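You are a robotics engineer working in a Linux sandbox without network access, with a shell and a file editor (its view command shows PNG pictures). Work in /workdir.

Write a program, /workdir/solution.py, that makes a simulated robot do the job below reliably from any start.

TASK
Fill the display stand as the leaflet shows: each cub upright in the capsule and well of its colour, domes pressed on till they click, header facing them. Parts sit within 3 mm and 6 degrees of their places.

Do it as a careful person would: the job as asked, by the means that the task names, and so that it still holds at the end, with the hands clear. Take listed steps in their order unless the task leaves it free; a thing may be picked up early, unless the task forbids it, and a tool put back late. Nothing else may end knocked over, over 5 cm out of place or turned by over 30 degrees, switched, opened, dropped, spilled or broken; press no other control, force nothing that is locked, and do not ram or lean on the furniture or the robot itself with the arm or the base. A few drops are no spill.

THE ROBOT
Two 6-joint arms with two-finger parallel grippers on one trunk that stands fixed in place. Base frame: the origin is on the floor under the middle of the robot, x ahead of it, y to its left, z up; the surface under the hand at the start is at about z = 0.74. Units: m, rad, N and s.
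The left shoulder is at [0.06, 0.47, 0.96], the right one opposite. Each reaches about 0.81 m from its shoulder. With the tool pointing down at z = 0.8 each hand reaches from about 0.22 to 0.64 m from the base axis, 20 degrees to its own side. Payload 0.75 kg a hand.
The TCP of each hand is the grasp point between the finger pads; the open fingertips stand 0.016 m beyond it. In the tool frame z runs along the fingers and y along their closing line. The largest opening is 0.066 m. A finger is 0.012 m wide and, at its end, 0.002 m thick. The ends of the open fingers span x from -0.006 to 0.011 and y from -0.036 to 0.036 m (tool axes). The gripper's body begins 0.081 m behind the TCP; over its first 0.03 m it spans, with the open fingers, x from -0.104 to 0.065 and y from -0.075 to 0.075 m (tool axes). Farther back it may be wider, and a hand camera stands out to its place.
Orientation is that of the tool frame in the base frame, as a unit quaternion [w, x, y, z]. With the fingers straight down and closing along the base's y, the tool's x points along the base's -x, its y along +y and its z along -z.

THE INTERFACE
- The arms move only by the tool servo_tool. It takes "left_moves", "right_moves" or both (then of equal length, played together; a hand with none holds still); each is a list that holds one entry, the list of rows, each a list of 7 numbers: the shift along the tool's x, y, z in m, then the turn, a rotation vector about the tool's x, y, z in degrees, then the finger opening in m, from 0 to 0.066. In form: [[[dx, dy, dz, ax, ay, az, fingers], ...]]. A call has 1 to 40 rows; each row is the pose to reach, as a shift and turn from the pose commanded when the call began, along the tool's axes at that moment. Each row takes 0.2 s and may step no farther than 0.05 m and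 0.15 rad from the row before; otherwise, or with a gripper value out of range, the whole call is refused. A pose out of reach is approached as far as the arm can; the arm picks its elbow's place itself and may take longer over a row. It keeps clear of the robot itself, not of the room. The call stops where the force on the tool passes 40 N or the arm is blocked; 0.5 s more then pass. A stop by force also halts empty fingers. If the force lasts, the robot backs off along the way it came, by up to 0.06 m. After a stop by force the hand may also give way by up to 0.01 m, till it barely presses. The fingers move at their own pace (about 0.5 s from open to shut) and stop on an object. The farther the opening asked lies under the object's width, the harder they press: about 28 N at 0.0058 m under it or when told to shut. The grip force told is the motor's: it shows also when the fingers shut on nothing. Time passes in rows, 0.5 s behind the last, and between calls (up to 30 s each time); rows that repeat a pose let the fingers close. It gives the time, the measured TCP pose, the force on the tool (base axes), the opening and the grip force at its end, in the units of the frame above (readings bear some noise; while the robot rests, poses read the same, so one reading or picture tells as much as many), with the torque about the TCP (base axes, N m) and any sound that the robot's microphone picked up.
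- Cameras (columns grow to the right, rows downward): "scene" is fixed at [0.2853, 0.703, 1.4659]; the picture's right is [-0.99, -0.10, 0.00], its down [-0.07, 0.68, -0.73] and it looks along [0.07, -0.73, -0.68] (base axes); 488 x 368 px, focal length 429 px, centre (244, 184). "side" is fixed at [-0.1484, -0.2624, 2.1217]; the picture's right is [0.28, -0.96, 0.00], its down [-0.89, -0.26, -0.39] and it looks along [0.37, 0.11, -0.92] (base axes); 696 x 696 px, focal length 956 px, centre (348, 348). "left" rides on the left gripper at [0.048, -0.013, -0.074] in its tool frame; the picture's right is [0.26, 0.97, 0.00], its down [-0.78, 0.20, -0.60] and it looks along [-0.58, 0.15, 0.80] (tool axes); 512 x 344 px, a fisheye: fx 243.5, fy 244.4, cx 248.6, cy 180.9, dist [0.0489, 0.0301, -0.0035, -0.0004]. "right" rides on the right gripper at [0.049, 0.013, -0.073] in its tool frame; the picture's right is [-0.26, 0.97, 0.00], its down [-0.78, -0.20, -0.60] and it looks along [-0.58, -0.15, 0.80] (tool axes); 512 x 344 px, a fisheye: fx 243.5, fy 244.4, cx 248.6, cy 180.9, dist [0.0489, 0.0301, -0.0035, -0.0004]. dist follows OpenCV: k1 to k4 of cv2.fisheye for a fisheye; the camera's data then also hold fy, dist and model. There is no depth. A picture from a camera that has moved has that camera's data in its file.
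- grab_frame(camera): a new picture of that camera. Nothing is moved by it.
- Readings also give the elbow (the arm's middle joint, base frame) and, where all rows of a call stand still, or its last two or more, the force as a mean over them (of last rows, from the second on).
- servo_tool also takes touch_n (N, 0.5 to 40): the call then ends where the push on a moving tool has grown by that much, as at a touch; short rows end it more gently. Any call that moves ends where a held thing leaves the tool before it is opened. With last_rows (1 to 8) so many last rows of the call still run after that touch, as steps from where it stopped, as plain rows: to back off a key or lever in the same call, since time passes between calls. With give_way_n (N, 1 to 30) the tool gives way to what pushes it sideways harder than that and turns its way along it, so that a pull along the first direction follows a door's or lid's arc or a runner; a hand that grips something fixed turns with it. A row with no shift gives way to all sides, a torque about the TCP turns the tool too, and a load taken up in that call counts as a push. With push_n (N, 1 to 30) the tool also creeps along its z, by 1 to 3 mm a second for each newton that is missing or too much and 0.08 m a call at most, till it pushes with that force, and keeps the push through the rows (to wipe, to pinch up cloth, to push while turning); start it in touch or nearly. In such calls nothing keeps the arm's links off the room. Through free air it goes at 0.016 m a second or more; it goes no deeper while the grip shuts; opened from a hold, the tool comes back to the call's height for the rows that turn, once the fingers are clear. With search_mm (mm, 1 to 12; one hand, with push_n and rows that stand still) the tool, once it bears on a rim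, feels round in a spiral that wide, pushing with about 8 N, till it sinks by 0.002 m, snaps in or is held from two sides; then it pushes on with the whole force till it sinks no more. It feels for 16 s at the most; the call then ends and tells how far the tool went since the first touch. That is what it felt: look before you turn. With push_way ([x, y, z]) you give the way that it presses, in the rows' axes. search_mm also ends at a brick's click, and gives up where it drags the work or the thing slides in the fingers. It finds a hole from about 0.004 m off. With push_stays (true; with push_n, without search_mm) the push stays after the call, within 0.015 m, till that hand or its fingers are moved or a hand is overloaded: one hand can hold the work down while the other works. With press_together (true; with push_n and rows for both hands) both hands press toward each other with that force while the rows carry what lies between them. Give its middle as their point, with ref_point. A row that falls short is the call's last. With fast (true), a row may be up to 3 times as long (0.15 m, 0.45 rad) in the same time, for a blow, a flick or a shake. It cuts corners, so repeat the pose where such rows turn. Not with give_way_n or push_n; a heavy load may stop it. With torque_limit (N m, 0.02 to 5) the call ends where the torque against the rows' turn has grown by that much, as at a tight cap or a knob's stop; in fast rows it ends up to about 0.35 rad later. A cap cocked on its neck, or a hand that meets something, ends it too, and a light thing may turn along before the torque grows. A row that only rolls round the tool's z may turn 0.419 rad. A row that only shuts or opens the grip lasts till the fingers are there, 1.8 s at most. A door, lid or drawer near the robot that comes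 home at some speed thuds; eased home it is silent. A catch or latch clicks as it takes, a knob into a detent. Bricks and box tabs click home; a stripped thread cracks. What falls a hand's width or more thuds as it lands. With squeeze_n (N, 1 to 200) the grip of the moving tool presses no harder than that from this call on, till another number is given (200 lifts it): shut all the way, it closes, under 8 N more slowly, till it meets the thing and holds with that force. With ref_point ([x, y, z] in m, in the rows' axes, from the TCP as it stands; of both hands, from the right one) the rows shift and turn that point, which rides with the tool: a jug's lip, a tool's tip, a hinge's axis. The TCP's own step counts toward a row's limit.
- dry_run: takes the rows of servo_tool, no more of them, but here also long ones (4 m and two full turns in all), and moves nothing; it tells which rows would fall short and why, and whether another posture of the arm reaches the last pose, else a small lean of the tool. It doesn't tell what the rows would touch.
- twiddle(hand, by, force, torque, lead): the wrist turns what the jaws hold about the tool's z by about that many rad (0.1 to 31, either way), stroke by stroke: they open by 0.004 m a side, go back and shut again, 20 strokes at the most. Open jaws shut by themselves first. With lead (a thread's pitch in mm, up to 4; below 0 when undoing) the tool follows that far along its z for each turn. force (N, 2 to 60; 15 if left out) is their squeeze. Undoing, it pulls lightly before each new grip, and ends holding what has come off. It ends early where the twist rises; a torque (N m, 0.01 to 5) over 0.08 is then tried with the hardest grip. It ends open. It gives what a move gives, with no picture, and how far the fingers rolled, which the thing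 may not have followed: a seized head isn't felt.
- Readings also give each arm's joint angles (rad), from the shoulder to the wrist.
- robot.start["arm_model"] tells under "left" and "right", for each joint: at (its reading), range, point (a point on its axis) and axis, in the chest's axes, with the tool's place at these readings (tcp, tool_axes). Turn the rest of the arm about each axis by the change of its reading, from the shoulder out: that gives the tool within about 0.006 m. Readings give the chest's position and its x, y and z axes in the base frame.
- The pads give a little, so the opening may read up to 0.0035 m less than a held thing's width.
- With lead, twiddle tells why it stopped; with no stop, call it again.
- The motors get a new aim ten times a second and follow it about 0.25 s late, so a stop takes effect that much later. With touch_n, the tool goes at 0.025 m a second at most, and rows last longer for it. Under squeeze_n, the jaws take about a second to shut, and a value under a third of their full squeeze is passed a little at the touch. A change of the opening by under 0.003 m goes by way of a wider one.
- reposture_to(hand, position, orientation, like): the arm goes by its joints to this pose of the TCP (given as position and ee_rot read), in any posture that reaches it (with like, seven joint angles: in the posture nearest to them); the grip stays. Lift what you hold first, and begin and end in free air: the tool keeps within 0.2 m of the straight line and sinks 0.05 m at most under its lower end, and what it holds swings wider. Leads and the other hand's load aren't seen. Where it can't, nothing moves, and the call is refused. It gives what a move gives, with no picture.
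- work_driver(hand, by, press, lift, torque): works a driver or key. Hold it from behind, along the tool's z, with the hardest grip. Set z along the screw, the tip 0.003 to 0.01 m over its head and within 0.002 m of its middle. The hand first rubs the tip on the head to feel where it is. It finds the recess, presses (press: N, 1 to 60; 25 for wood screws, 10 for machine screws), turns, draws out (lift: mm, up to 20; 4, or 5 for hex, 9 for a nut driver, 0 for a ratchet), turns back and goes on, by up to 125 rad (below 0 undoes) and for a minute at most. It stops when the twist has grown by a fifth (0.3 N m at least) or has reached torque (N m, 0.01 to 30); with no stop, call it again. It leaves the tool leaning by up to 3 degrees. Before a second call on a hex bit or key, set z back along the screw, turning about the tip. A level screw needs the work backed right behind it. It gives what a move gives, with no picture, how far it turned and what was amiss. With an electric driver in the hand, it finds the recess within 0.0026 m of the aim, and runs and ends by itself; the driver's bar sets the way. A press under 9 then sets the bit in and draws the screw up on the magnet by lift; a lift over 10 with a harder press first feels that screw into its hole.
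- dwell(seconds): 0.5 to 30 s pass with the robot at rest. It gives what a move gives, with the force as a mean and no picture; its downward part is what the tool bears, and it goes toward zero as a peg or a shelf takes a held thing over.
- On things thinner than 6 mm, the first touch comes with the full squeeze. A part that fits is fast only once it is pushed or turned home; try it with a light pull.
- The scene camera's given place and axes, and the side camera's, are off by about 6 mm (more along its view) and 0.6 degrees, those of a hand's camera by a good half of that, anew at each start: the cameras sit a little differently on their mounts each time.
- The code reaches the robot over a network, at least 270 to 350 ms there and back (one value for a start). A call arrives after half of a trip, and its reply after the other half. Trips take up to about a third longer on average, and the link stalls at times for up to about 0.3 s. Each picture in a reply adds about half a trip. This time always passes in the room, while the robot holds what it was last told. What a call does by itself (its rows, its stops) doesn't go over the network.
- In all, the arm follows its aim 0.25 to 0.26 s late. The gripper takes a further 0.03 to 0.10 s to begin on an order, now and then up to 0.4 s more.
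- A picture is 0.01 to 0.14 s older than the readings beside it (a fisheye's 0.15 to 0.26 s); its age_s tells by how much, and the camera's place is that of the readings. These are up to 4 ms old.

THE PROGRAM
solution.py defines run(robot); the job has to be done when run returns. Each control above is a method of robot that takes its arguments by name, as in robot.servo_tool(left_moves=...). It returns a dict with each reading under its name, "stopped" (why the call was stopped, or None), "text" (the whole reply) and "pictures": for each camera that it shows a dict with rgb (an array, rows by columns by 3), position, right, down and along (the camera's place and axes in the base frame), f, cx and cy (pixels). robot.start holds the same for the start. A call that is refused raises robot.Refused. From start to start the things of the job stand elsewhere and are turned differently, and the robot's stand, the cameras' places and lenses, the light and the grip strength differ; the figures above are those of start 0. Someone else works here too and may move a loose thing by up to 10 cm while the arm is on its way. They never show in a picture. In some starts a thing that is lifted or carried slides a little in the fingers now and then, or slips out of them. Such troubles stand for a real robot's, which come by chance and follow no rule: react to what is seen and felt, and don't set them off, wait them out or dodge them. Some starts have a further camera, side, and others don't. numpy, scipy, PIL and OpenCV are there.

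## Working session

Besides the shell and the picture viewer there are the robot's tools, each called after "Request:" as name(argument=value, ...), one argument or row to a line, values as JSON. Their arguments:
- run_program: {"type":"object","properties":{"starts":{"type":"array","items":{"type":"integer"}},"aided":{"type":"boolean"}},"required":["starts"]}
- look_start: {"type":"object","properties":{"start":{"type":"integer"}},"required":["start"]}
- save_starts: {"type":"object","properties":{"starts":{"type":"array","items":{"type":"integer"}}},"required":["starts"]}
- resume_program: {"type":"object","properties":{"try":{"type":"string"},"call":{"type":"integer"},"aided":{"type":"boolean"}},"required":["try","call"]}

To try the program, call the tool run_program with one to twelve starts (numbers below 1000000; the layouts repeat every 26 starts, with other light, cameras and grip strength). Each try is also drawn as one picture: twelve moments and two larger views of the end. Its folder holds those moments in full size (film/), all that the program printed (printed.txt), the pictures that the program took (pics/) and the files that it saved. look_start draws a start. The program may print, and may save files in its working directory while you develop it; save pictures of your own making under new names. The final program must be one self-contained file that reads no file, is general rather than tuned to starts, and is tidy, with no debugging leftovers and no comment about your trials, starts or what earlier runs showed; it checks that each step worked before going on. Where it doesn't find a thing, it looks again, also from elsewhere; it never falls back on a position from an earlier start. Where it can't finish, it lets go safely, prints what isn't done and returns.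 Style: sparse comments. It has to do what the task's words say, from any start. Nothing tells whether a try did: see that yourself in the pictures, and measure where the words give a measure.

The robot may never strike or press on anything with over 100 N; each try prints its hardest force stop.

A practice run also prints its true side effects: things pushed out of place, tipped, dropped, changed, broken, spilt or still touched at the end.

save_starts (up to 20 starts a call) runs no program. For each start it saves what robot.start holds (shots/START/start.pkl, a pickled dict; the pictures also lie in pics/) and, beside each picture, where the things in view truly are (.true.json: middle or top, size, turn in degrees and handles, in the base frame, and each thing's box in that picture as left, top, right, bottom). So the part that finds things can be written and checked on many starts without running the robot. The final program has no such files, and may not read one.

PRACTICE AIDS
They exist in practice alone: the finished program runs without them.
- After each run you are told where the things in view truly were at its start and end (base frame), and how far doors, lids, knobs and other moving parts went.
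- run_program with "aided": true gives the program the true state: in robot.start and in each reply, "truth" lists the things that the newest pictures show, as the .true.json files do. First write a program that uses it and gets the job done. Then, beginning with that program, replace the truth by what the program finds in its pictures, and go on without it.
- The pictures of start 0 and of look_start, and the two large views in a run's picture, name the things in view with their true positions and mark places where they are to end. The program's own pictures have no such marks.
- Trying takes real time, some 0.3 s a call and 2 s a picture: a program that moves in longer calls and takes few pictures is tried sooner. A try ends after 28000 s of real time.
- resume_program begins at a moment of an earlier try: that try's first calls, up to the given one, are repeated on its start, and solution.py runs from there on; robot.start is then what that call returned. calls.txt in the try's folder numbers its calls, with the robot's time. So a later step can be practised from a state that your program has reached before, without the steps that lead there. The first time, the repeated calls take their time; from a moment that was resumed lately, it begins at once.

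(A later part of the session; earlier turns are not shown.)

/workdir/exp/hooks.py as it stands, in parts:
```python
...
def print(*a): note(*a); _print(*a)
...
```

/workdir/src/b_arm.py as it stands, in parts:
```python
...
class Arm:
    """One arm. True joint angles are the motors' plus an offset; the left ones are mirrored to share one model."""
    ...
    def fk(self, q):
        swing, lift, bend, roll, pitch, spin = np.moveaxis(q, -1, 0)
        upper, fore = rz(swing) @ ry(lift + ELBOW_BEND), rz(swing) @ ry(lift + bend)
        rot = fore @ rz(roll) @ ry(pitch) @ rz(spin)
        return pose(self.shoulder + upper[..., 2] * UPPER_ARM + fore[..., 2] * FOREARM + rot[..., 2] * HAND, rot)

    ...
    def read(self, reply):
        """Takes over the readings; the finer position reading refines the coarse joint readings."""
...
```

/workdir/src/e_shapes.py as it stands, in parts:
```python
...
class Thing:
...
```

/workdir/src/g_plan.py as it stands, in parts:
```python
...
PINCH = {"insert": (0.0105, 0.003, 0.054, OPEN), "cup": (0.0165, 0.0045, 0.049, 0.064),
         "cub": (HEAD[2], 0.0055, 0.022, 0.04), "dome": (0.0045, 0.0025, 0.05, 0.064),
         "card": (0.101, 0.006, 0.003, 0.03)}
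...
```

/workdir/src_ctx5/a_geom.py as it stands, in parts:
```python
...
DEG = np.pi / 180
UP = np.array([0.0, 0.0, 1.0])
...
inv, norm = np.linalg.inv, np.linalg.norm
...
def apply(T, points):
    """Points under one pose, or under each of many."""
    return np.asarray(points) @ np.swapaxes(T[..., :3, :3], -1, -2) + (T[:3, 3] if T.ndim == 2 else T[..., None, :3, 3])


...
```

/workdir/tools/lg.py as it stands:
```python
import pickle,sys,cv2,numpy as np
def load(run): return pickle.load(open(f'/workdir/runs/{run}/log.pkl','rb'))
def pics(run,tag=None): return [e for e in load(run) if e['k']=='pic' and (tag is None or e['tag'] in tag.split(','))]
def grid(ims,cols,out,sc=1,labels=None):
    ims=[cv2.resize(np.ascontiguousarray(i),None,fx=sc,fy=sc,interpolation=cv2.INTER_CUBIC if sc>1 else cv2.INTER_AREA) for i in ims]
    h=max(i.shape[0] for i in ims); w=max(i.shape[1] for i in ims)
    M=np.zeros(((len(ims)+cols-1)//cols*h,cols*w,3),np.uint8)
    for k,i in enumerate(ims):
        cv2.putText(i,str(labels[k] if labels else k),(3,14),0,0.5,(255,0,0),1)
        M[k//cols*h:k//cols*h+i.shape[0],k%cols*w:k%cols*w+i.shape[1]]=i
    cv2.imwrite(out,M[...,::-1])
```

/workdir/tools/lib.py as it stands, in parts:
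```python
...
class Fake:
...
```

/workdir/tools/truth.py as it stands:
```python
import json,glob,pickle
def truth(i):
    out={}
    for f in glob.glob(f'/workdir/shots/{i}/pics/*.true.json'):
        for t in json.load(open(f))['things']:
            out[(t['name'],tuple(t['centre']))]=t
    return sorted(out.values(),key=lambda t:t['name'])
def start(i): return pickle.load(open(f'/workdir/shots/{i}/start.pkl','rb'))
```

```bash
cd /workdir && export OMP_NUM_THREADS=1 && cat > tools/slid.py <<'E'
# slid.py RUNS: true shifts of a held thing in the tool's frame between pictures (mm), where large
exec(open('/workdir/tools/lib.py').read())
for d in sorted(sum([glob.glob('/workdir/runs/'+a+'*/log.pkl') for a in sys.argv[1:]],[])):
    run=d.split('/')[-2]; L=load(run)
    if L[0]['k']!='start': continue
    A={h:Arm(Fake(L[0]['start']),h) for h in('left','right')}; last=None; out=[]; F={}; picks=0
    for g in L:
        if g['k']=='fit' and g['who']=='see_held' and g['share']>F.get(g['n'],{'share':.45})['share']: F[g['n']]=g
    low=set(e['n'] for e in L if e['k']=='call' and {'lower','descend'}&set(e['who']))
    for e in L:
        if e['k']!='pic': continue
        if e['held'] is None:
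            if last and e['h']==last[0]: last=None
            continue
        if e['n'] not in F: continue
        a=A[e['h']]; T=inv(a.fk(e['q']+e['off']))@F[e['n']]['T']; th=Thing(*e['state'][e['held']][:2]); p=apply(T,PINCH[th.kind][0]*UP)
        if last and last[1]==e['held'] and not low&set(range(last[4],e['n'])):
            dd=(p-last[2])*1000; w=np.cross(last[3][:3,2],T[:3,2])/DEG
            if norm(dd)>3 or norm(w)>5: out.append('%d %s %s turn %s'%(e['n'],th.kind,np.round(dd).astype(int),np.round(w).astype(int)))
        else: picks+=last is None
        last=(e['h'],e['held'],p,T,e['n'])
    print(run,picks,'; '.join(out)[:330])
E
python tools/slid.py 022 024 025 026 027 028 029 2>&1 | tail -32
```

```text
022_start0 7 
022_start1 12 351 dome [ 2  0 -1] turn [0 6 0]; 353 dome [-2  1  1] turn [ 0 -8 -1]
024_start1 8 94 insert [ 1 -1 -3] turn [0 0 0]; 97 insert [-1  2  3] turn [0 0 0]; 246 cub [-2  1  3] turn [ 0 -1  0]
024_start3 8 214 cub [-2  1  0] turn [ 1 10  0]
024_start4 10 99 cup [1 1 0] turn [-2  9  1]; 268 dome [-3  1 -2] turn [-5 -6  1]; 334 dome [-3  1 -1] turn [ -3 -19   1]
025_start1 10 307 dome [ 2  1 -8] turn [ -7 -24  -5]; 310 dome [ 2  1 -3] turn [ 1 29  0]; 335 dome [-3  1  2] turn [0 0 0]; 337 dome [-1  0  3] turn [0 0 0]; 369 dome [0 0 2] turn [ 1 29  0]
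025_start20 11 54 insert [ 1 -1 -2] turn [0 0 0]; 57 insert [-1  1  3] turn [0 0 0]; 306 cub [-1 -1  3] turn [-1  0  0]; 373 dome [0 0 0] turn [ 0 18  0]; 395 dome [-1  1  3] turn [ 0 26  0]; 397 dome [-1  0  1] turn [  0 -27   0]
025_start5 12 70 insert [ 1  0 -1] turn [ 0 32  0]; 112 insert [1 0 3] turn [0 0 0]; 294 cub [-2  1  3] turn [-2  0 -1]; 336 cub [-1  0  3] turn [-1  2 -1]; 459 cub [-1  0  7] turn [1 5 1]; 500 dome [ 1  0 -4] turn [0 0 0]; 511 dome [0 0 0] turn [-1 10  0]; 582 dome [-2 -1  3] turn [ 0 21  0]
025_start9 12 219 cub [-2 -1  1] turn [  1 -54  -2]; 223 cub [ 1  1 -1] turn [-5  4 -2]; 226 cub [-1 -1  1] turn [ 4 -4  1]; 358 dome [-1 -1  3] turn [ 0 10  0]; 385 dome [ 2  0 -3] turn [0 0 0]
027_start0 6 
027_start16 12 391 cub [-1  0  3] turn [-1  3  0]
027_start20 11 229 cub [-1  0  4] turn [0 1 0]; 286 cub [-1 -1  3] turn [0 2 0]; 345 dome [-1  1  4] turn [0 0 0]; 388 dome [-1  0  3] turn [0 0 0]
027_start22 14 577 cub [-2  0  3] turn [-1  0 -1]; 673 cub [-2  0  1] turn [ 0 -7 -1]; 717 cub [1 1 4] turn [-2 15 -1]; 720 cub [ 0 -1 -5] turn [  2 -14   1]; 757 dome [0 0 3] turn [0 0 0]; 819 dome [-1 -1  5] turn [0 0 0]
027_start23 12 60 insert [1 0 3] turn [0 0 0]; 62 insert [-1  0  3] turn [0 0 0]; 65 insert [ 1 -1 -3] turn [0 0 0]; 154 cup [ 0  0 -1] turn [-7  1 -1]; 156 cup [0 0 1] turn [ 6 -1  1]; 214 cub [-1 -1 -3] turn [  3 -11   1]; 216 cub [1 1 3] turn [-5 10 -3]; 244 cub [1 1 1] turn [-4  7 -2]; 246 cub [-1 -1 -1] turn [ 2 -6  1]; 333 cub [-2  0  3]
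027_start8 11 303 cub [-1  1  3] turn [0 2 0]; 313 cub [ 1 -1 -4] turn [ 1 -4  0]; 326 cub [-1  0  4] turn [-1  3  0]; 386 dome [ 2  0 -3] turn [0 0 0]
028_start0 7 248 cub [-1 -1  4] turn [1 1 1]
028_start20 11 247 cub [-1  0  3] turn [-1  3  0]; 296 cub [-2 -1  4] turn [1 2 1]; 375 dome [-1  1  4] turn [0 0 0]; 410 dome [-2  1  4] turn [0 0 0]
028_start22 7 278 cub [-2  1  3] turn [-1 -1 -1]
028_start25 5 
028_start7 10 281 cub [-4  0  5] turn [ 4 -5  2]
028_start9 10 347 cub [-1 -1  3] turn [2 2 1]; 364 cub [-1 -1  1] turn [ 3 -5  1]
029_start0 11 246 cub [-1  0  3] turn [3 0 1]; 352 cub [1 2 4] turn [2 9 1]; 354 cub [-2  0 -4] turn [  0 -16  -1]; 358 cub [-2 -1  7] turn [1 7 1]; 399 dome [ 1  1 -3] turn [0 0 0]; 467 dome [3 0 3] turn [0 0 0]
029_start13 11 322 cub [-1  2 -3] turn [-10  -9  -4]; 324 cub [ 1 -2  2] turn [10 10  3]
029_start17 5 
029_start20 11 53 insert [ 1 -2 -2] turn [0 1 0]; 56 insert [-1  2  2] turn [-1  0  0]; 393 dome [0 1 3] turn [0 0 0]; 403 dome [ 3  0 -4] turn [0 0 0]; 408 dome [-3 -2  4] turn [0 0 0]; 411 dome [ 3  1 -3] turn [0 0 0]; 434 dome [-1  1  3] turn [0 0 0]
029_start22 12 224 cub [ 1  1 -1] turn [-5  2 -4]; 447 dome [-2 -1  4] turn [0 0 0]
029_start25 0 
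```

```bash
cd /workdir && ls && wc -l src/* && cat build.sh && cat exp/hooks.py exp/e11.py
```

```text
build.sh
exp
pics
runs
shots
solution.py
src
src_ctx5
start0
tools
v
  110 src/a_geom.py
  222 src/b_arm.py
  120 src/c_view.py
  208 src/d_fit.py
  144 src/e_shapes.py
  130 src/f_find.py
  304 src/g_plan.py
  212 src/h_scene.py
  488 src/i_job.py
 1938 total
#!/bin/bash
# usage: build.sh [extra files appended]
cd /workdir; cat src/*.py "$@" > solution.py


import pickle,time,traceback,sys
LOG=[]
class Spy:
    def __init__(s,robot): s.robot=robot; s.Refused=robot.Refused; s.start=robot.start; s.n=0; s.truth=robot.start.get('truth'); s.t=0
    def __getattr__(s,name):
        def call(**k):
            o=getattr(s.robot,name)(**k); s.n+=1; s.t=o.get('time',s.t)
            if o.get('truth'): s.truth=o['truth']
            who=[f.name for f in traceback.extract_stack()[:-1] if f.name not in('send','nudge','<lambda>','look','run','<module>')][-3:]
            if name=='grab_frame': s.pic=o
            else:
                extra=[l for l in o['text'].split('\n') if not l.startswith(('time','left_','right_','chest'))]
                LOG.append(dict(k='call',n=s.n,name=name,who=who,opt={a:b for a,b in k.items() if 'moves' not in a},o={a:b for a,b in o.items() if a not in('pictures','truth')}))
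            return o
        return call
def _state(job): return [(t.kind,t.colour,None if t.T is None else t.T.copy(),t.mounted) for t in job.scene.things]
_look=Job.look
def look(self,arm):
    v=_look(self,arm); o=self.robot.pic
    LOG.append(dict(k='pic',n=self.robot.n,h=arm.side,cam=arm.side,q=arm.motor,off=arm.offset.copy(),tag=[f.name for f in traceback.extract_stack()[:-1] if f.name not in('<lambda>',)][-1],pic=o['pictures'][arm.side],g=arm.gap,truth=o.get('truth'),state=_state(self),held=self.scene.things.index(arm.held) if arm.held else None))
    v.n=self.robot.n
    return v
Job.look=look
_measure=Scene.measure
def measure(self,things,views,*a,**k):
    T0=things[0].T.copy(); r=_measure(self,things,views,*a,**k)
    LOG.append(dict(k='fit',n=getattr(views,"n",0),who=traceback.extract_stack()[-2].name,what=str(things[0]),i=self.things.index(things[0]),T0=T0,T=r[0],share=r[1],rest=r[2:]))
    return r
Scene.measure=measure
_steer=Arm.steer
def steer(self,goal,*a,**k):
    r=_steer(self,goal,*a,**k); d,w=self.miss(goal)
    LOG.append(dict(k='steer',n=self.robot.n,h=self.side,d=d,w=w,ok=r,gap=self.gap,who=traceback.extract_stack()[-2].name))
    return r
Arm.steer=steer
np.set_printoptions(precision=1,suppress=True)
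def note(*a): LOG.append(dict(k='note',text=' '.join(map(str,a))))
_print=print
def print(*a): note(*a); _print(*a)
def logged(main,robot):
    LOG.append(dict(k='start',start=robot.start)); t0=time.process_time(); spy=Spy(robot)
    try: main(spy)
    except Exception: print('\n'.join(l for l in traceback.format_exc().split('\n') if not l.startswith('    '))[-400:])
    finally:
        _print('calls',spy.n,'cpu %.0f'%(time.process_time()-t0),'t',spy.t,'MB',__import__('resource').getrusage(0).ru_maxrss//1024); pickle.dump(LOG,open('log.pkl','wb'))
_send=Arm.send
def send(self,*a,**k):
    before=self.motor; r=_send(self,*a,**k)
    LOG.append(dict(k='send',n=self.robot.n,h=self.side,c=self.ik(self.command),q=self.motor,q0=before,ok=r,who=[f.name for f in traceback.extract_stack()[:-1]][-3:]))
    return r
Arm.send=send
_sad=Scene.see_against_display
def sad(self,thing,views,w):
    r=_sad(self,thing,views,w)
    for v in views:
        for t in (self.stand,thing):
            LOG.append(dict(k='fit',n=v.n,who='joint',what=str(t)+' J',i=self.things.index(t),T0=t.T,T=inv(v.correction)@t.T,share=float(r),rest=()))
    return r
Scene.see_against_display=sad
_run=run
def run(robot): logged(_run,robot)
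```

```bash
cd /workdir && cat src/i_job.py | sed -n 1,420p
```

```text
# ---------------------------------------------------------------- the job

# Hand poses for looking over the table, mirrored for the right arm: x, y, z, heading and lean in degrees.
SURVEY = [(0.26, 0.50, 1.03, 0, 0), (0.40, 0.48, 1.05, 10, 5), (0.54, 0.40, 1.07, -20, 20), (0.46, 0.30, 1.04, -95, 10),
          (0.44, 0.10, 1.07, -15, 20), (0.36, 0.12, 1.04, -130, 0), (0.24, 0.08, 1.0, 0, 0), (0.28, 0.22, 1.0, -60, 20),
          (0.30, 0.10, 1.02, 45, 0)]
# The least and the most that the fingers read when they hold a part.
GAPS = {"insert": (0.048, 0.057), "cup": (0.04, 0.052), "cub": (0.014, 0.029), "dome": (0.042, 0.053), "card": (0.0006, 0.012)}
# How far a mounted part may be measured from its place: mm sideways and in height, degrees of tilt and of turn.
# A cub's turn is set right once its capsule is closed, and the dome is then judged by the cub inside.
ALLOWED = {"insert": (1.8, 2.5, 1.5, 1.2), "cup": (2, 2.5, 4, 360), "cub": (2.5, 5, 7, 14), "dome": (3, 5, 7, 6),
           "card": (2.5, 3, 4, 1.5)}
# The height over its seat at which a part is lined up, and within how many degrees of tilt and of turn.
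LINE_UP = {"insert": (0.011, 1.5, 0.6), "cup": (0.012, 3, 360), "cub": (0.007, 2.5, 1.5), "dome": (0.009, 2.5, 360),
           "card": (0.036, 1.2, 0.6)}
# How many mm a lowered part may be beside and above its seat when it is let go.
LET_GO = {"insert": (2, 3), "cup": (3, 4), "cub": (1.7, 4), "dome": (3.5, 7), "card": (4.5, 5)}
LONG = ("insert", "card")
# Squeeze in N. A cub would spring from fingers that press hard, or that open while they press.
FIRM, GENTLE, LOOSE = 200, 8, 1.5


class Job:
    def __init__(self, robot):
        self.robot, self.scene, self.observer = robot, Scene(), None
        self.arms = [Arm(robot, side) for side in ("left", "right")]
        self.planner = Planner(self.arms, self.scene.things)
        for arm in self.arms:
            view = View(robot.start["pictures"][arm.side], arm)
            find_mount(arm, [view])
            arm.white = view.white

    def look(self, arm):
        return View(self.robot.grab_frame(camera=arm.side)["pictures"][arm.side], arm, arm.white)

    def other(self, arm):
        return self.arms[arm is self.arms[0]]

    def carrier(self, thing):
        return next((arm for arm in self.arms if arm.held is thing), None)

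    def gripping(self, arm):
        return arm.held and GAPS[arm.held.kind][0] < arm.gap < GAPS[arm.held.kind][1]

    def check_grip(self, arm):
        if arm.held and not self.gripping(arm):
            raise Trouble(f"the {arm.held} is not in the {arm.side} hand")

    def travel(self, arm, goal, opening=OPEN):
        opening = 0 if arm.held else opening
        for _ in range(3):
            arrived = arm.follow(self.planner.route(arm, goal, opening), opening)
            if not arrived:
                arm.grip(None)
            self.check_grip(arm)
            if arrived or norm(arm.miss(goal)[0]) < 0.01:
                return
            arm.nudge(0.02 * UP)
        arm.failed.append(goal)
        raise Trouble(f"the {arm.side} arm was stopped on its way")

    def rise(self, arm, height=HOVER):
        start = arm.tcp
        arm.steer(shifted(start, 0.014 * UP))
        arm.steer(shifted(start, height * UP), turning=True)
        self.check_grip(arm)

    def park(self, arm):
        goal = pose((0.26, 0.5 * arm.sign, 1.03), pointing(0.0))
        if norm(arm.tcp[:3, 3] - goal[:3, 3]) > 0.06:
            self.travel(arm, goal)

    def survey(self, variation=0):
        """Pictures of the whole table; each variation takes them from other places."""
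        views = []
        for arm in self.arms:
            self.park(arm)
        for arm in self.arms:
            for (x, y, z, heading, lean), change in zip(SURVEY, NOISE[9 * variation:] * (variation > 0)):
                self.travel(arm, pose((x + 0.015 * change[0], (y + 0.04 * change[1]) * arm.sign, z),
                                      pointing((heading + 20 * change[2]) * arm.sign * DEG, lean * DEG)))
                views.append(self.look(arm))
            self.park(arm)
        return views

    def explore(self):
        scene, views = self.scene, []
        for variation in range(3):
            views += self.survey(variation)
            scene.find(Chart(views), [scene.stand, scene.insert])
            calibrate(self.arms, views, [thing for thing in (scene.stand, scene.insert) if thing.T is not None])
            scene.find(Chart(views), [thing for thing in scene.things if thing.T is None])
            if all(thing.T is not None for thing in (scene.stand, *scene.parts)):
                return
        if scene.stand.T is None:
            raise Trouble("the stand was not found")

    def look_around(self, point, arms):
        """Pictures of a place from three sides."""
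        arm = min(arms, key=lambda arm: norm(arm.shoulder - point))
        self.park(self.other(arm))
        views, seen_along = [], [-UP]
        for _ in range(3):
            hand, _ = self.planner.vantage(arm, point, 0.3, lambda aims: sum(
                3 * np.exp(-(norm(aims - aim, axis=1) / 0.4) ** 2) for aim in seen_along[1:]) + 3 * (1 + aims[:, 2]))
            self.travel(arm, hand)
            views.append(self.look(arm))
            seen_along.append(hand[:3, :3] @ AIM)
        return views

    def take_stock(self, variation=0):
        """Finds everything that lies loose anew."""
        loose = [thing for thing in self.scene.things if not thing.mounted and not self.carrier(thing)]
        self.scene.find(Chart(self.survey(variation)), loose)

    def search_for(self, thing):
        """Looks for a thing round its last place, then at its seat, then all over the table."""
        scene = self.scene
        if thing.T is not None:
            point = np.r_[thing.middle()[:2], TABLE]
            scene.find(Chart(self.look_around(point, self.arms)), [thing], point)
        if thing.T is None and thing.kind in CLOUDS:
            thing.T = scene.goal_of(thing)
            if not any(scene.see_loose(thing, view) for view in self.look_around(thing.middle(), self.arms)):
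                thing.T = None
        for variation in range(3):
            if thing.T is None:
                thing.absent = thing.absent * (variation < 2)
                self.take_stock(variation)
        if thing.T is None:
            raise Trouble(f"the {thing} was not found")

    def find_display(self, arm):
        """Looks for the stand round its last place."""
        scene = self.scene
        last, probe = scene.stand.T, Thing("insert" if scene.insert.mounted else "stand")
        chart = Chart(self.look_around(last[:3, 3], [arm]))
        _, T = chart.match(probe, norm(CELLS - last[:2, 3], axis=-1) < 0.13)
        poses = [T @ pose((0, 0.0112, 0))] if scene.insert.mounted else turned(T, (0, 180))
        scene.move_display(max(poses, key=lambda T: sum(sight(view, stand_edges, T)[1] for view in chart.views)))
        if sum(scene.see_display(view, 20) for view in chart.views) < 2:
            scene.move_display(last)
            raise Trouble("the stand was not found")

    def look_across(self, arm, point, T, distances):
        """Takes a hand to where its camera looks at the long side of something that stands at T, its front if it can."""
        def dislike(aims):
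            return 6 * (aims @ T[:3, 0]) ** 2 + (aims @ T[:3, 1] < 0) + ((aims[:, 2] + 0.64) / 0.2) ** 2

        choices = [self.planner.vantage(arm, point, distance, dislike) for distance in distances]
        self.travel(arm, choices[np.argmin([cost + k for k, (_, cost) in enumerate(choices)])][0])

    def face_card(self, arm):
        card = self.scene.card
        self.look_across(arm, card.middle(), card.T, (0.24, 0.3, 0.36))
        return self.scene.see_card(self.look(arm))

    def push(self, arm, thing, shift):
        """Shifts the insert by its long side with the open fingers."""
        way, planned = unit(shift), thing.T
        hand = pose(planned[:3, 3] - (INSERT[1] + 0.011) * way + 0.019 * UP, pointing(np.arctan2(way[1], way[0]), -31 * DEG))
        self.travel(arm, shifted(hand, HOVER * UP))
        if not self.scene.see_loose(thing, self.look(arm)):
            self.search_for(thing)
        elif norm((thing.T - planned)[:3, 3]) < 0.015:
            hand = shifted(hand, (thing.T - planned)[:3, 3])
            arm.steer(shifted(hand, 0.016 * UP), turning=True)
            arm.descend(hand)
            arm.steer(shifted(hand, shift + 0.006 * way))
            self.rise(arm)
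            thing.T = shifted(thing.T, shift)

    def plan(self, thing):
        """The next leg for a thing. If the card stands in its way, that is picked up first."""
        card, goal = self.scene.card, self.scene.goal_of(thing)
        leg = self.planner.next_leg(thing, goal)
        if leg.cost > 4 * HOPELESS and thing is not card and card.T is not None and not self.carrier(card):
            if room_beside(thing.middle(), card.blocks()) < 0.16:
                self.pick(card, self.approach(card))
                self.park(self.carrier(card))
                leg = self.planner.next_leg(thing, goal)
        if leg.cost > IMPOSSIBLE:
            raise Trouble(f"no hand can get at the {thing}")
        return leg

    def approach(self, thing):
        """Plans a leg and hovers over the thing until the picture bears the plan out."""
        missed = 0
        for _ in range(7):
            if thing.T is None:
                self.search_for(thing)
            leg = self.plan(thing)
            arm, planned = leg.arm, thing.T
            if arm.held:
                self.hand_over(arm)
            self.park(self.other(arm))
            shift = self.planner.push_for(thing, leg) if thing.kind == "insert" else None
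            if shift is not None:
                self.push(arm, thing, shift)
                continue
            seen = thing.kind != "card" or self.face_card(arm)
            if seen:
                self.travel(arm, shifted(thing.T @ leg.hold, HOVER * UP), PINCH[thing.kind][3])
                seen = thing.kind == "card" or self.scene.see_loose(thing, self.look(arm))
            if not seen:
                thing.absent += [thing.middle()] * (missed > 0)
                missed += 1
                self.search_for(thing)
            elif norm(apart(thing.T, planned) * (1, 1, 1, 0.1, 0.1, 0.1)) < 0.018:
                return leg
        raise Trouble(f"the {thing} could not be made out")

    def take(self, arm, thing):
        arm.grip(0, squeeze_n=GENTLE if thing.kind == "cub" else FIRM)
        thing.in_hand, thing.mounted, thing.absent, arm.held = inv(arm.tcp) @ thing.T, False, [], thing
        if thing.kind in LONG:
            thing.in_hand = squared(thing.in_hand)
            thing.T = arm.tcp @ thing.in_hand

    def pick(self, thing, leg):
        arm, scene = leg.arm, self.scene
        arm.steer(shifted(thing.T @ leg.hold, 0.014 * UP), turning=True)
        view = self.look(arm)
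        if thing.kind != "card" and not scene.see_loose(thing, view, True):
            raise Trouble(f"the {thing} went out of sight")
        if arm.descend(thing.T @ leg.hold) > 0.009:
            self.rise(arm)
            raise Trouble(f"the fingers met something over the {thing}")
        foot = thing.T[:3, 3]
        self.take(arm, thing)
        self.check_grip(arm)
        if thing.kind == "card":
            # Pinched askew, the card swings square to the fingers and would push its holder along.
            arm.steer(shifted(arm.tcp, (foot - thing.T[:3, 3]) * (1, 1, 0) + 0.006 * UP))
        self.rise(arm)
        view = self.look(arm)
        if thing.kind != "card":
            scene.see_held(arm, view)

    def hand_over(self, giver):
        """Passes the card to the other hand in the air."""
        taker, card = self.other(giver), giver.held
        self.park(taker)
        spot, hold = self.planner.passing(giver, self.scene.goal_of(card))
        self.travel(giver, spot @ inv(card.in_hand))
        if not self.face_card(taker):
            raise Trouble("the card could not be made out")
        hand, given = card.T @ hold, card.in_hand
        self.travel(taker, hand @ pose(-0.06 * UP), PINCH["card"][3])
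        taker.steer(hand @ pose(-0.02 * UP), turning=True)
        self.look(taker)
        taker.steer(hand)
        self.take(taker, card)
        leaving = giver if self.gripping(taker) else taker
        leaving.held, card.in_hand = None, card.in_hand if leaving is giver else given
        leaving.grip(PINCH["card"][3])
        leaving.steer(leaving.tcp @ pose(-0.06 * UP))
        self.park(leaving)
        if leaving is taker:
            raise Trouble(f"the {taker.side} hand missed the card")

    def release(self, arm, cramped=False):
        """Lets go and lifts the hand. Inside a cup's lip, the fingers may open only a little."""
        thing, arm.held = arm.held, None
        if thing.kind == "cub":
            arm.grip(0, squeeze_n=LOOSE)
        if cramped:
            arm.grip(max(arm.gap + 0.0032, 0.0255))
            arm.steer(shifted(arm.tcp, 0.009 * UP))
        arm.grip(PINCH[thing.kind][3])
        self.rise(arm, HOVER - 0.009 * cramped)

    def set_down(self, arm, goal):
        """Puts the held thing on the table."""
        self.travel(arm, shifted(goal @ inv(arm.held.in_hand), HOVER * UP))
        self.scene.see_held(arm, self.look(arm))
        arm.steer(shifted(goal @ inv(arm.held.in_hand), 0.012 * UP), turning=True)
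        if arm.descend(shifted(goal @ inv(arm.held.in_hand), -0.005 * UP), 1) > 0.018:
            arm.bumped = True
            raise Trouble(f"the {arm.held} met something over the table")
        self.check_grip(arm)
        self.release(arm)

    def see_both(self, arm, doubt=2.5):
        """Measures the held part and the display. False if the display isn't there.
        The insert hides the display from its own hand's camera, and that camera sees the card edge on."""
        thing, scene = arm.held, self.scene
        self.check_grip(arm)
        views = [self.look(camera) for camera in (arm, self.observer) if camera]
        if thing is not scene.card:
            scene.see_held(arm, views[0])
        if thing is scene.insert:
            scene.register(views[1], [thing])
        if not scene.see_display(views[thing is scene.insert], doubt, thing):
            return False
        if thing is scene.card:
            scene.register(views[1], scene.display)
            if not scene.see_held(arm, views[1]):
                raise Trouble("the card could not be made out in the hand")
        if self.observer and scene.see_against_display(thing, views, prior((4, 0.7, 4), (0.7, 2, 0.7), arm.tcp[:3, :3])):
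            thing.in_hand = inv(arm.tcp) @ thing.T
        return True

    def holding(self, arm, place, height):
        """The hand's pose that holds its part at a height over a place on the stand."""
        return shifted(self.scene.stand.T @ place @ inv(arm.held.in_hand), height * UP)

    def bring_over(self, arm, place):
        """Carries the held part over its place. The other hand's camera watches a long part."""
        thing, stand = arm.held, self.scene.stand
        self.observer = self.other(arm) if thing.kind in LONG else None
        for _ in range(2):
            self.park(self.other(arm))
            self.travel(arm, self.holding(arm, place, 0.08 if self.observer else HOVER))
            if self.observer:
                self.look_across(self.observer, stand.T[:3, 3] + thing.height / 2 * UP, stand.T, (0.3, 0.36, 0.42))
            if self.see_both(arm, 12):
                return
            self.find_display(self.observer or arm)
        raise Trouble("the stand could not be made out")

    def line_up(self, arm, place, height, within):
        """Steers the held part by sight until it is that near a spot over its place."""
        _, most_tilt, most_turn = LINE_UP[arm.held.kind]
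        for leeway in (1, 1, 2, 2, 2):
            rotation = arm.miss(self.holding(arm, place, height))[1] / DEG
            if max(norm(rotation[:2]) / most_tilt, abs(rotation[2]) / most_turn) > leeway:
                arm.steer(self.holding(arm, place, height + 0.003), turning=True)
            arm.settle(self.holding(arm, place, height), within * 0.8, 2)
            self.see_both(arm)
            if norm(arm.miss(self.holding(arm, place, height))[0][:2]) < within:
                return

    def lower(self, arm, place, height):
        """Lowers the held part to a height over its place. False if it sticks.
        Where one end of a long part rests on something, it tries once more towards the other end."""
        thing, aside = arm.held, 0
        ends, (most_beside, most_above) = np.outer((-1, 1), (thing.sizes[0, 2], 0, 0)), LET_GO[thing.kind]
        for _ in range(1 + (thing.kind in LONG)):
            arm.descend(self.holding(arm, place @ pose((aside, 0, 0)), height), 1 + (thing.kind == "card"))
            self.see_both(arm)
            off = 1000 * (apply(inv(self.scene.stand.T @ place) @ thing.T, ends) - ends - max(height, 0) * UP)
            if norm(off[:, :2], axis=1).max() < most_beside and off[:, 2].max() < most_above:
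                return True
            aside = np.clip(0.0004 * (off[0, 2] - off[1, 2]), -0.002, 0.002)
        return False

    def put_in(self, arm, goal):
        """Lines the held part up over its seat, lowers it and lets go."""
        thing, place, clicks = arm.held, inv(self.scene.stand.T) @ goal, arm.clicks
        height, stages = LINE_UP[thing.kind][0], (0.018, -0.002) if thing.kind == "card" else [-0.003]
        self.bring_over(arm, place)
        arm.steer(self.holding(arm, place, height + 0.02), turning=True)
        self.see_both(arm, 4)
        for _ in range(4):
            self.line_up(arm, place, height + 0.006, 0.002)
            self.line_up(arm, place, height, 0.0008)
            sag = arm.sag
            if all(self.lower(arm, place, stage) for stage in stages) or arm.clicks > clicks:
                break
            arm.steer(shifted(arm.tcp, (self.holding(arm, place, height) - arm.tcp)[2, 3] * UP))
        else:
            raise Trouble(f"the {thing} would not go into its seat")
        if thing.kind == "dome":
            for _ in range(6):
                if arm.clicks == clicks and not thing.clicked:
                    arm.bear_down(5)
            arm.unload(sag)
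            thing.clicked |= arm.clicks > clicks
            self.turn_capsule(arm)
        self.release(arm, thing.kind == "cub")

    def check(self, thing, arm):
        """Looks at a seated part, or through a dome at its cub, and returns how far that is off its place."""
        scene, views = self.scene, [self.look(camera) for camera in (arm, self.observer) if camera]
        scene.see_display(views[0], 3, thing)
        if thing.kind != "dome":
            thing.mounted = thing.kind == "cup"
            return scene.error_of(thing, views)
        cub = scene.cubs[COLOURS.index(thing.colour)]
        error, cub.T = scene.error_of(cub, views), scene.goal_of(cub)
        return error

    def turn_capsule(self, arm):
        """The click may jolt the cub round. Turns the closed capsule in its well until the cub faces the front."""
        dome = arm.held
        for _ in range(3 * dome.clicked):
            error = self.check(dome, arm)
            note("capsule", dome, error)
            if error is None or abs(error[3]) < 2.5:
                return
            goal = turned(dome.T, -np.clip(error[3], -20, 20)) @ inv(dome.in_hand)
            arm.steer(shifted(goal, 0.0015 * UP), turning=True)
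            arm.descend(goal)

    def in_place(self, thing, arm):
        error = self.check(thing, arm)
        note("placed", thing, error if error is not None else np.zeros(1))
        thing.mounted = error is not None and all(abs(error) < ALLOWED[thing.kind])
        thing.mounted &= thing.clicked or thing.kind != "dome"
        if thing.mounted or error is None:
            thing.T = self.scene.goal_of(thing)
        return thing.mounted

    def recover(self):
        """After trouble, sets down what a hand still holds and lifts the hands clear. After a bump, looks round."""
        for arm in self.arms:
            thing = arm.held
            if thing and not self.gripping(arm):
                arm.held = None
                self.rise(arm)
                self.search_for(thing)
            elif thing:
                self.rise(arm, 0.02)
        if any(arm.bumped for arm in self.arms):
            self.take_stock()
        for arm in self.arms:
            arm.bumped = False
```

```bash
cd /workdir && sed -n 420,500p src/i_job.py; cat src/h_scene.py
```

```text
            arm.bumped = False
            if arm.held and arm.held.kind != "card":
                self.set_down(arm, self.planner.spot_for(arm))

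    def fetch_card(self):
        """Gets the card into a hand that can mount it and returns that arm."""
        card, planner = self.scene.card, self.planner
        if not self.carrier(card):
            self.pick(card, self.approach(card))
        goal = self.scene.goal_of(card)
        enough = planner.ends(card, goal, planner.blocks(card)).min() + 10
        for _ in range(3):
            if planner.effort_at(self.carrier(card), goal) < enough:
                return self.carrier(card)
            self.hand_over(self.carrier(card))
        raise Trouble("no hand can bring the card to its slot")

    def fetch(self, thing):
        """Gets a part into a hand that can mount it and returns that arm and the goal, or moves the part nearer."""
        if thing is self.scene.card:
            return self.fetch_card(), self.scene.goal_of(thing)
        leg = self.approach(thing)
        self.pick(thing, leg)
        if norm(leg.goal[:3, 3] - self.scene.goal_of(thing)[:3, 3]) < 1e-6:
            return leg.arm, leg.goal
        self.set_down(leg.arm, leg.goal)
        return None, None

    def mount(self, thing):
        """Brings a part to its place, by way of the table where need be, and tries again after trouble."""
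        for _ in range(8):
            try:
                self.recover()
                arm, goal = self.fetch(thing)
                if arm:
                    self.put_in(arm, goal)
                    if self.in_place(thing, arm):
                        return
                    print(f"the {thing} does not sit right")
            except Trouble as trouble:
                print(trouble)
                if thing.T is None:
                    break
        raise Trouble(f"the {thing} could not be put in place")

    def finish(self):
        """Empties the hands and takes them clear of the work."""
        self.recover()
        for arm in sorted(self.arms, key=lambda arm: arm is not self.observer):
            if arm.held:
                slot = shifted(self.scene.holder.T, 0.006 * UP)
                self.set_down(arm, slot if self.planner.effort_at(arm, slot) < HOPELESS else self.planner.spot_for(arm))
            self.park(arm)


def run(robot):
    job = Job(robot)
    try:
        job.explore()
        for part in job.scene.parts:
            job.mount(part)
    except (Trouble, robot.Refused) as trouble:
        print(trouble)
    try:
        job.finish()
    except (Trouble, robot.Refused) as trouble:
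        print(trouble)
    missing = [str(part) for part in job.scene.parts if not part.mounted]
    print("not done: " + ", ".join(missing) if missing else "done")


# ---------------------------------------------------------------- what is where

LEAST_SCORE = {"stand": 0.45, "insert": 0.65, "card": 0.62, "cup tray": 0.5, "cub tray": 0.55, "leaflet": 0.55,
               "cup": 0.7, "cub": 0.4, "dome": 0.8}
# The share of a thing's edges that fit when its pose is beyond doubt, and below which it isn't there.
SURE = {"stand": 0.6, "insert": 0.6, "cup": 0.6, "cub": 0.74, "dome": 0.5, "card": 0.5}
LEAST_SHARE = {"stand": 0.35, "insert": 0.4, "cup": 0.35, "cub": 0.5, "dome": 0.33, "card": 0.35}
RESTING, ASKEW = prior((10, 10, 3), (0.7, 0.7, 9)), prior((10, 10, 5), (12, 12, 12))
# How freely a part sits in the hand, in mm and degrees along the tool's axes, and the angles it may swing by.
# A dome's outline says nothing of its tilt.
IN_HAND = {"insert": ((3, 1.5, 2), (0.7, 3, 0.7), range(-8, 9, 4)), "cup": ((3, 1.5, 2), (3, 4, 3), range(-30, 31, 10)),
           "cub": ((3, 1.5, 2), (3, 4, 3), range(-30, 31, 10)), "dome": ((3, 1.5, 2), (0.1, 0.1, 0.1), [0]),
           "card": ((4, 0.2, 4), (0.1, 4, 0.1), range(-20, 21, 4))}
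# Heights of the seats over the insert's underside.
SEAT = {"cup": 0.006, "cub": 0.010, "dome": 0.0245}


class Scene:
    def __init__(self):
        self.stand, self.insert, self.card, self.holder = map(Thing, ("stand", "insert", "card", "holder"))
        self.cups, self.cubs, self.domes = ([Thing(kind, colour) for colour in COLOURS] for kind in SEAT)
        self.trays, self.leaflet = [Thing("cup tray"), Thing("cub tray")], Thing("leaflet")
        self.parts = [self.insert, *self.cups, *self.cubs, *self.domes, self.card]
        self.things = [self.stand, *self.parts, self.holder, *self.trays, self.leaflet]
        self.stand.mounted = True

    def place_of(self, thing):
        """Where a part belongs, in the stand's frame."""
        if thing is self.card:
            return pose((0, 0.036, 0.008))
        recess = pose((0, -0.0112, 0.008))
        return recess if thing is self.insert else shifted(recess, well(thing.colour) + SEAT[thing.kind] * UP)

    def goal_of(self, thing):
        return self.stand.T @ self.place_of(thing)

    def floor(self, point):
        """The height of the table or tray under a point."""
        inside = [room_beside(point, tray.footprint()) < 0 for tray in self.trays if tray.T is not None]
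        return TABLE + 0.004 * np.any(inside)

    def free_cells(self, thing):
        """The cells that no other thing takes up and where this one has not been looked for in vain."""
        free = (CELLS[..., 0] > 0.55) if thing is self.leaflet else (CELLS[..., 0] > 0.17)
        under = [*self.trays, self.holder] + self.display * (thing.kind == "cub" and self.insert.mounted)
        for other in self.things:
            if other.T is not None and other is not thing and other not in under:
                room = 0.11 if thing is self.leaflet else 0.012
                free = free & (room_beside(CELLS, other.footprint())[..., 0] > room * (not thing.kind.endswith("tray")))
        for point in thing.absent:
            free = free & (norm(CELLS - point[:2], axis=-1) > 0.025)
        return free

    def find(self, chart, things, near=None):
        """Places things on the chart, the clearest of each kind first. Those that don't show are left without a pose."""
        allowed = True if near is None else norm(CELLS - near[:2], axis=-1) < 0.18
        for kind in LEAST_SCORE:
            wanted = [thing for thing in things if thing.kind == kind]
            for thing in wanted:
                thing.T = None
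            while wanted:
                matches = [(*chart.match(thing, allowed & self.free_cells(thing)), thing) for thing in wanted]
                score, T, thing = max(matches, key=lambda match: match[0])
                wanted.remove(thing)
                if score > LEAST_SCORE[kind]:
                    thing.T = shifted(T, (self.floor(T[:3, 3]) - TABLE) * (kind in CLOUDS) * UP)
        if self.stand in things and self.stand.T is not None:
            views = sorted(chart.views, key=lambda view: norm(view.pose[:3, 3] - self.stand.T[:3, 3]))
            views = [view for view in views if in_view(view, self.stand) > 0.7][:5]
            self.stand.T = max(turned(self.stand.T, (0, 180)),
                               key=lambda T: sum(sight(view, stand_edges, T)[1] for view in views))
        if self.card in things and self.card.T is not None:
            self.holder.T = shifted(self.card.T, -0.006 * UP)

    def shape_of(self, things):
        """The edges of things that nothing hides, as one body in the frame of the first."""
        T = things[0].T
        solid = [thing for thing in self.things if thing.T is not None and thing.kind != "dome"]
        blocks = [np.concatenate([other.blocks() for other in solid if other is not thing] + [TRUNK]) for thing in things]

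        def shape(eye):
            edges = []
            for thing, others in zip(things, blocks):
                relative = inv(T) @ thing.T
                for edge in thing.edges(apply(inv(relative), eye)):
                    edges.append(edge.only(~hidden(apply(thing.T, edge.points), apply(T, eye), others)).moved(relative))
            return joined(edges)

        return shape

    def measure(self, things, view, weights, poses=None, span=0.0):
        """Fits things, as one body, to a picture, beginning at the likeliest of some poses of the first.
        Returns that thing's pose and the share of the edges that fit."""
        shape, poses, fits = self.shape_of(things), [things[0].T] if poses is None else poses, []
        for start in (search(view, shape, poses, span) if span else poses)[:1 + min(len(poses) // 6, 5)]:
            no_spin = np.r_[0, 0, 0, start[:3, 2]] * 500 * (things[0].kind in ROUND)
            fits.append(fit([view], [shape], [start], [np.vstack([weights, no_spin])])[0][:2])
        return max(fits, key=lambda result: result[1])

    def guesses(self, thing, known):
        """Ever wider guesses at how a loose thing lies: poses, and how firmly to keep to them."""
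        seat = self.goal_of(thing)
        at_seat = thing.kind in CLOUDS and norm((thing.middle() - seat[:3, 3])[:2]) < 0.025
        floor = seat[2, 3] if at_seat else self.floor(thing.middle())
        turns = [0] if known or thing.kind in ROUND else range(0, 360, 15) if thing.kind == "cub" else range(-6, 7, 3)
        if tilt_of(thing.T) < 3 * DEG:
            for lift in (0, 0.006, -0.006):
                yield turned(thing.resting(rz(yaw_of(thing.T)), floor + lift), turns), RESTING
        yield turned(thing.T, [0] if thing.kind in ROUND else (-6, 0, 6)), ASKEW
        if thing.kind in CLOUDS and not known and at_seat:
            yield [seat @ pose(0.002 * UP, turn(tilt * DEG * way) @ rz(spin * DEG)) for tilt in (16, 32, 48)
                   for way in around(12) for spin in ((-30, 0, 30) if thing.kind == "cub" else [0])], ASKEW
        elif thing.kind in CLOUDS and not known:
            spins = range(0, 360, 45) if thing.kind == "cub" else [0]
            tilts = (0, 85) if thing.kind == "cub" else (0, 25, 60, 95, 135, 180)
            yield [thing.resting(rz(yaw * DEG) @ ry(tilt * DEG) @ rz(spin * DEG), floor) for tilt in tilts
                   for yaw in range(0, 360, 20) for spin in (spins if tilt else [0])], ASKEW

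    def see_loose(self, thing, view, known=False):
        """Measures a thing near where it is thought, or known, to be. False if it isn't there."""
        best = (None, LEAST_SHARE[thing.kind] - 0.05)
        for poses, weights in self.guesses(thing, known):
            T, share = self.measure([thing], view, weights, poses, 0.006 if known else 0.018)
            best = (T, share) if share > best[1] + 0.05 else best
            if share > SURE[thing.kind] or thing.kind == "dome" and share > LEAST_SHARE["dome"]:
                break
        if best[0] is not None:
            thing.T = best[0]
        return best[0] is not None

    def see_card(self, view):
        """Measures the card from its front or back. False if it isn't there."""
        T, share = self.measure([self.card], view, prior((10, 10, 5), (4, 4, 8)), turned(self.card.T, (-6, 0, 6)), 0.018)
        if share > LEAST_SHARE["card"]:
            self.card.T = T
        return share > LEAST_SHARE["card"]

    @property
    def display(self):
        return [member for member in (self.stand, self.insert, *self.cups) if member.mounted]

    def move_display(self, T):
        change = T @ inv(self.stand.T)
        for thing in self.things:
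            if thing.mounted:
                thing.T = change @ thing.T

    def see_display(self, view, doubt, thing=None):
        """Measures the stand and what is mounted on it, lastly the cup that a thing goes into.
        doubt is how many mm off it may be. False if it isn't there."""
        T, share = self.measure(self.display, view, prior((doubt, doubt, min(doubt, 5)), (1, 1, doubt / 2)),
                                turned(levelled(self.stand.T), np.array([-1, 0, 1]) * doubt / 8), 0.0012 * doubt)
        if share < LEAST_SHARE["stand"]:
            return False
        self.move_display(T)
        if thing and thing.kind in ("cub", "dome"):
            cup = self.cups[COLOURS.index(thing.colour)]
            T, share = self.measure([cup], view, prior((0.7, 0.7, 0.4), (0.1, 0.1, 0.1)))
            if share > LEAST_SHARE["cup"]:
                self.move_display(shifted(self.stand.T, T[:3, 3] - cup.T[:3, 3]))
        return True

    def register(self, view, things):
        """Corrects a picture's place by things in it."""
        T, share = self.measure(things, view, prior((10, 10, 6), (1, 1, 2)), span=0.018)
        if share > LEAST_SHARE[things[0].kind]:
            view.correction = things[0].T @ inv(T)

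    def see_against_display(self, thing, views, weights):
        """Measures a long part and the display together, in pictures from two sides. False if they don't show."""
        (stand, share, _), (T, own_share, _) = fit(
            views, [self.shape_of(self.display), self.shape_of([thing])], [levelled(self.stand.T), thing.T],
            [prior((5, 5, 5), (0.4, 0.4, 2)), weights])
        if share < LEAST_SHARE["stand"] or own_share < LEAST_SHARE[thing.kind]:
            return False
        self.move_display(stand)
        thing.T = T
        return True

    def error_of(self, thing, views):
        """How far a part is off its seat: mm sideways and in height, degrees of tilt and of turn. None if it isn't there."""
        thing.T = self.goal_of(thing)
        if len(views) > 1:
            self.register(views[1], self.display)
            seen = self.see_against_display(thing, views, prior((4, 4, 4), (2, 2, 2)))
        else:
            poses = turned(thing.T, range(0, 360, 10) if thing.kind == "cub" else [0])
            thing.T, share = self.measure([thing], views[0], prior((2, 2, 1.5), (5, 5, 12)), poses, 0.003)
            seen = share > LEAST_SHARE[thing.kind]
        error = apart(thing.T, self.goal_of(thing))
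        middle = 1000 * (thing.middle() - thing.middle(self.goal_of(thing)))
        return np.array([norm(middle[:2]), middle[2], norm(error[3:5]) / DEG, error[5] / DEG]) if seen else None

    def see_held(self, arm, view):
        """Measures how a thing sits between the fingers, where it may have slid. False if it can't be made out."""
        thing, hand = arm.held, arm.tcp
        shifts, turns, slides = IN_HAND[thing.kind]
        weights = prior(shifts, turns, hand[:3, :3])
        if thing is self.card:
            thing.T = hand @ squared(thing.in_hand)
        T, share = self.measure([thing], view, weights)
        if share < SURE[thing.kind]:
            pad = pose((0.003, 0, 0.013))
            slid = [hand @ pad @ pose((0, 0, z), ry(angle * DEG)) @ inv(hand @ pad) @ thing.T
                    for z in (0, 0.004) for angle in slides]
            T, share = max((T, share), self.measure([thing], view, weights / 1.5, slid, 0.0075),
                           key=lambda result: result[1] + 0.1 * (result[0] is T))
        if share > LEAST_SHARE[thing.kind]:
            thing.T, thing.in_hand = T, inv(hand) @ T
        return share > LEAST_SHARE[thing.kind]
```

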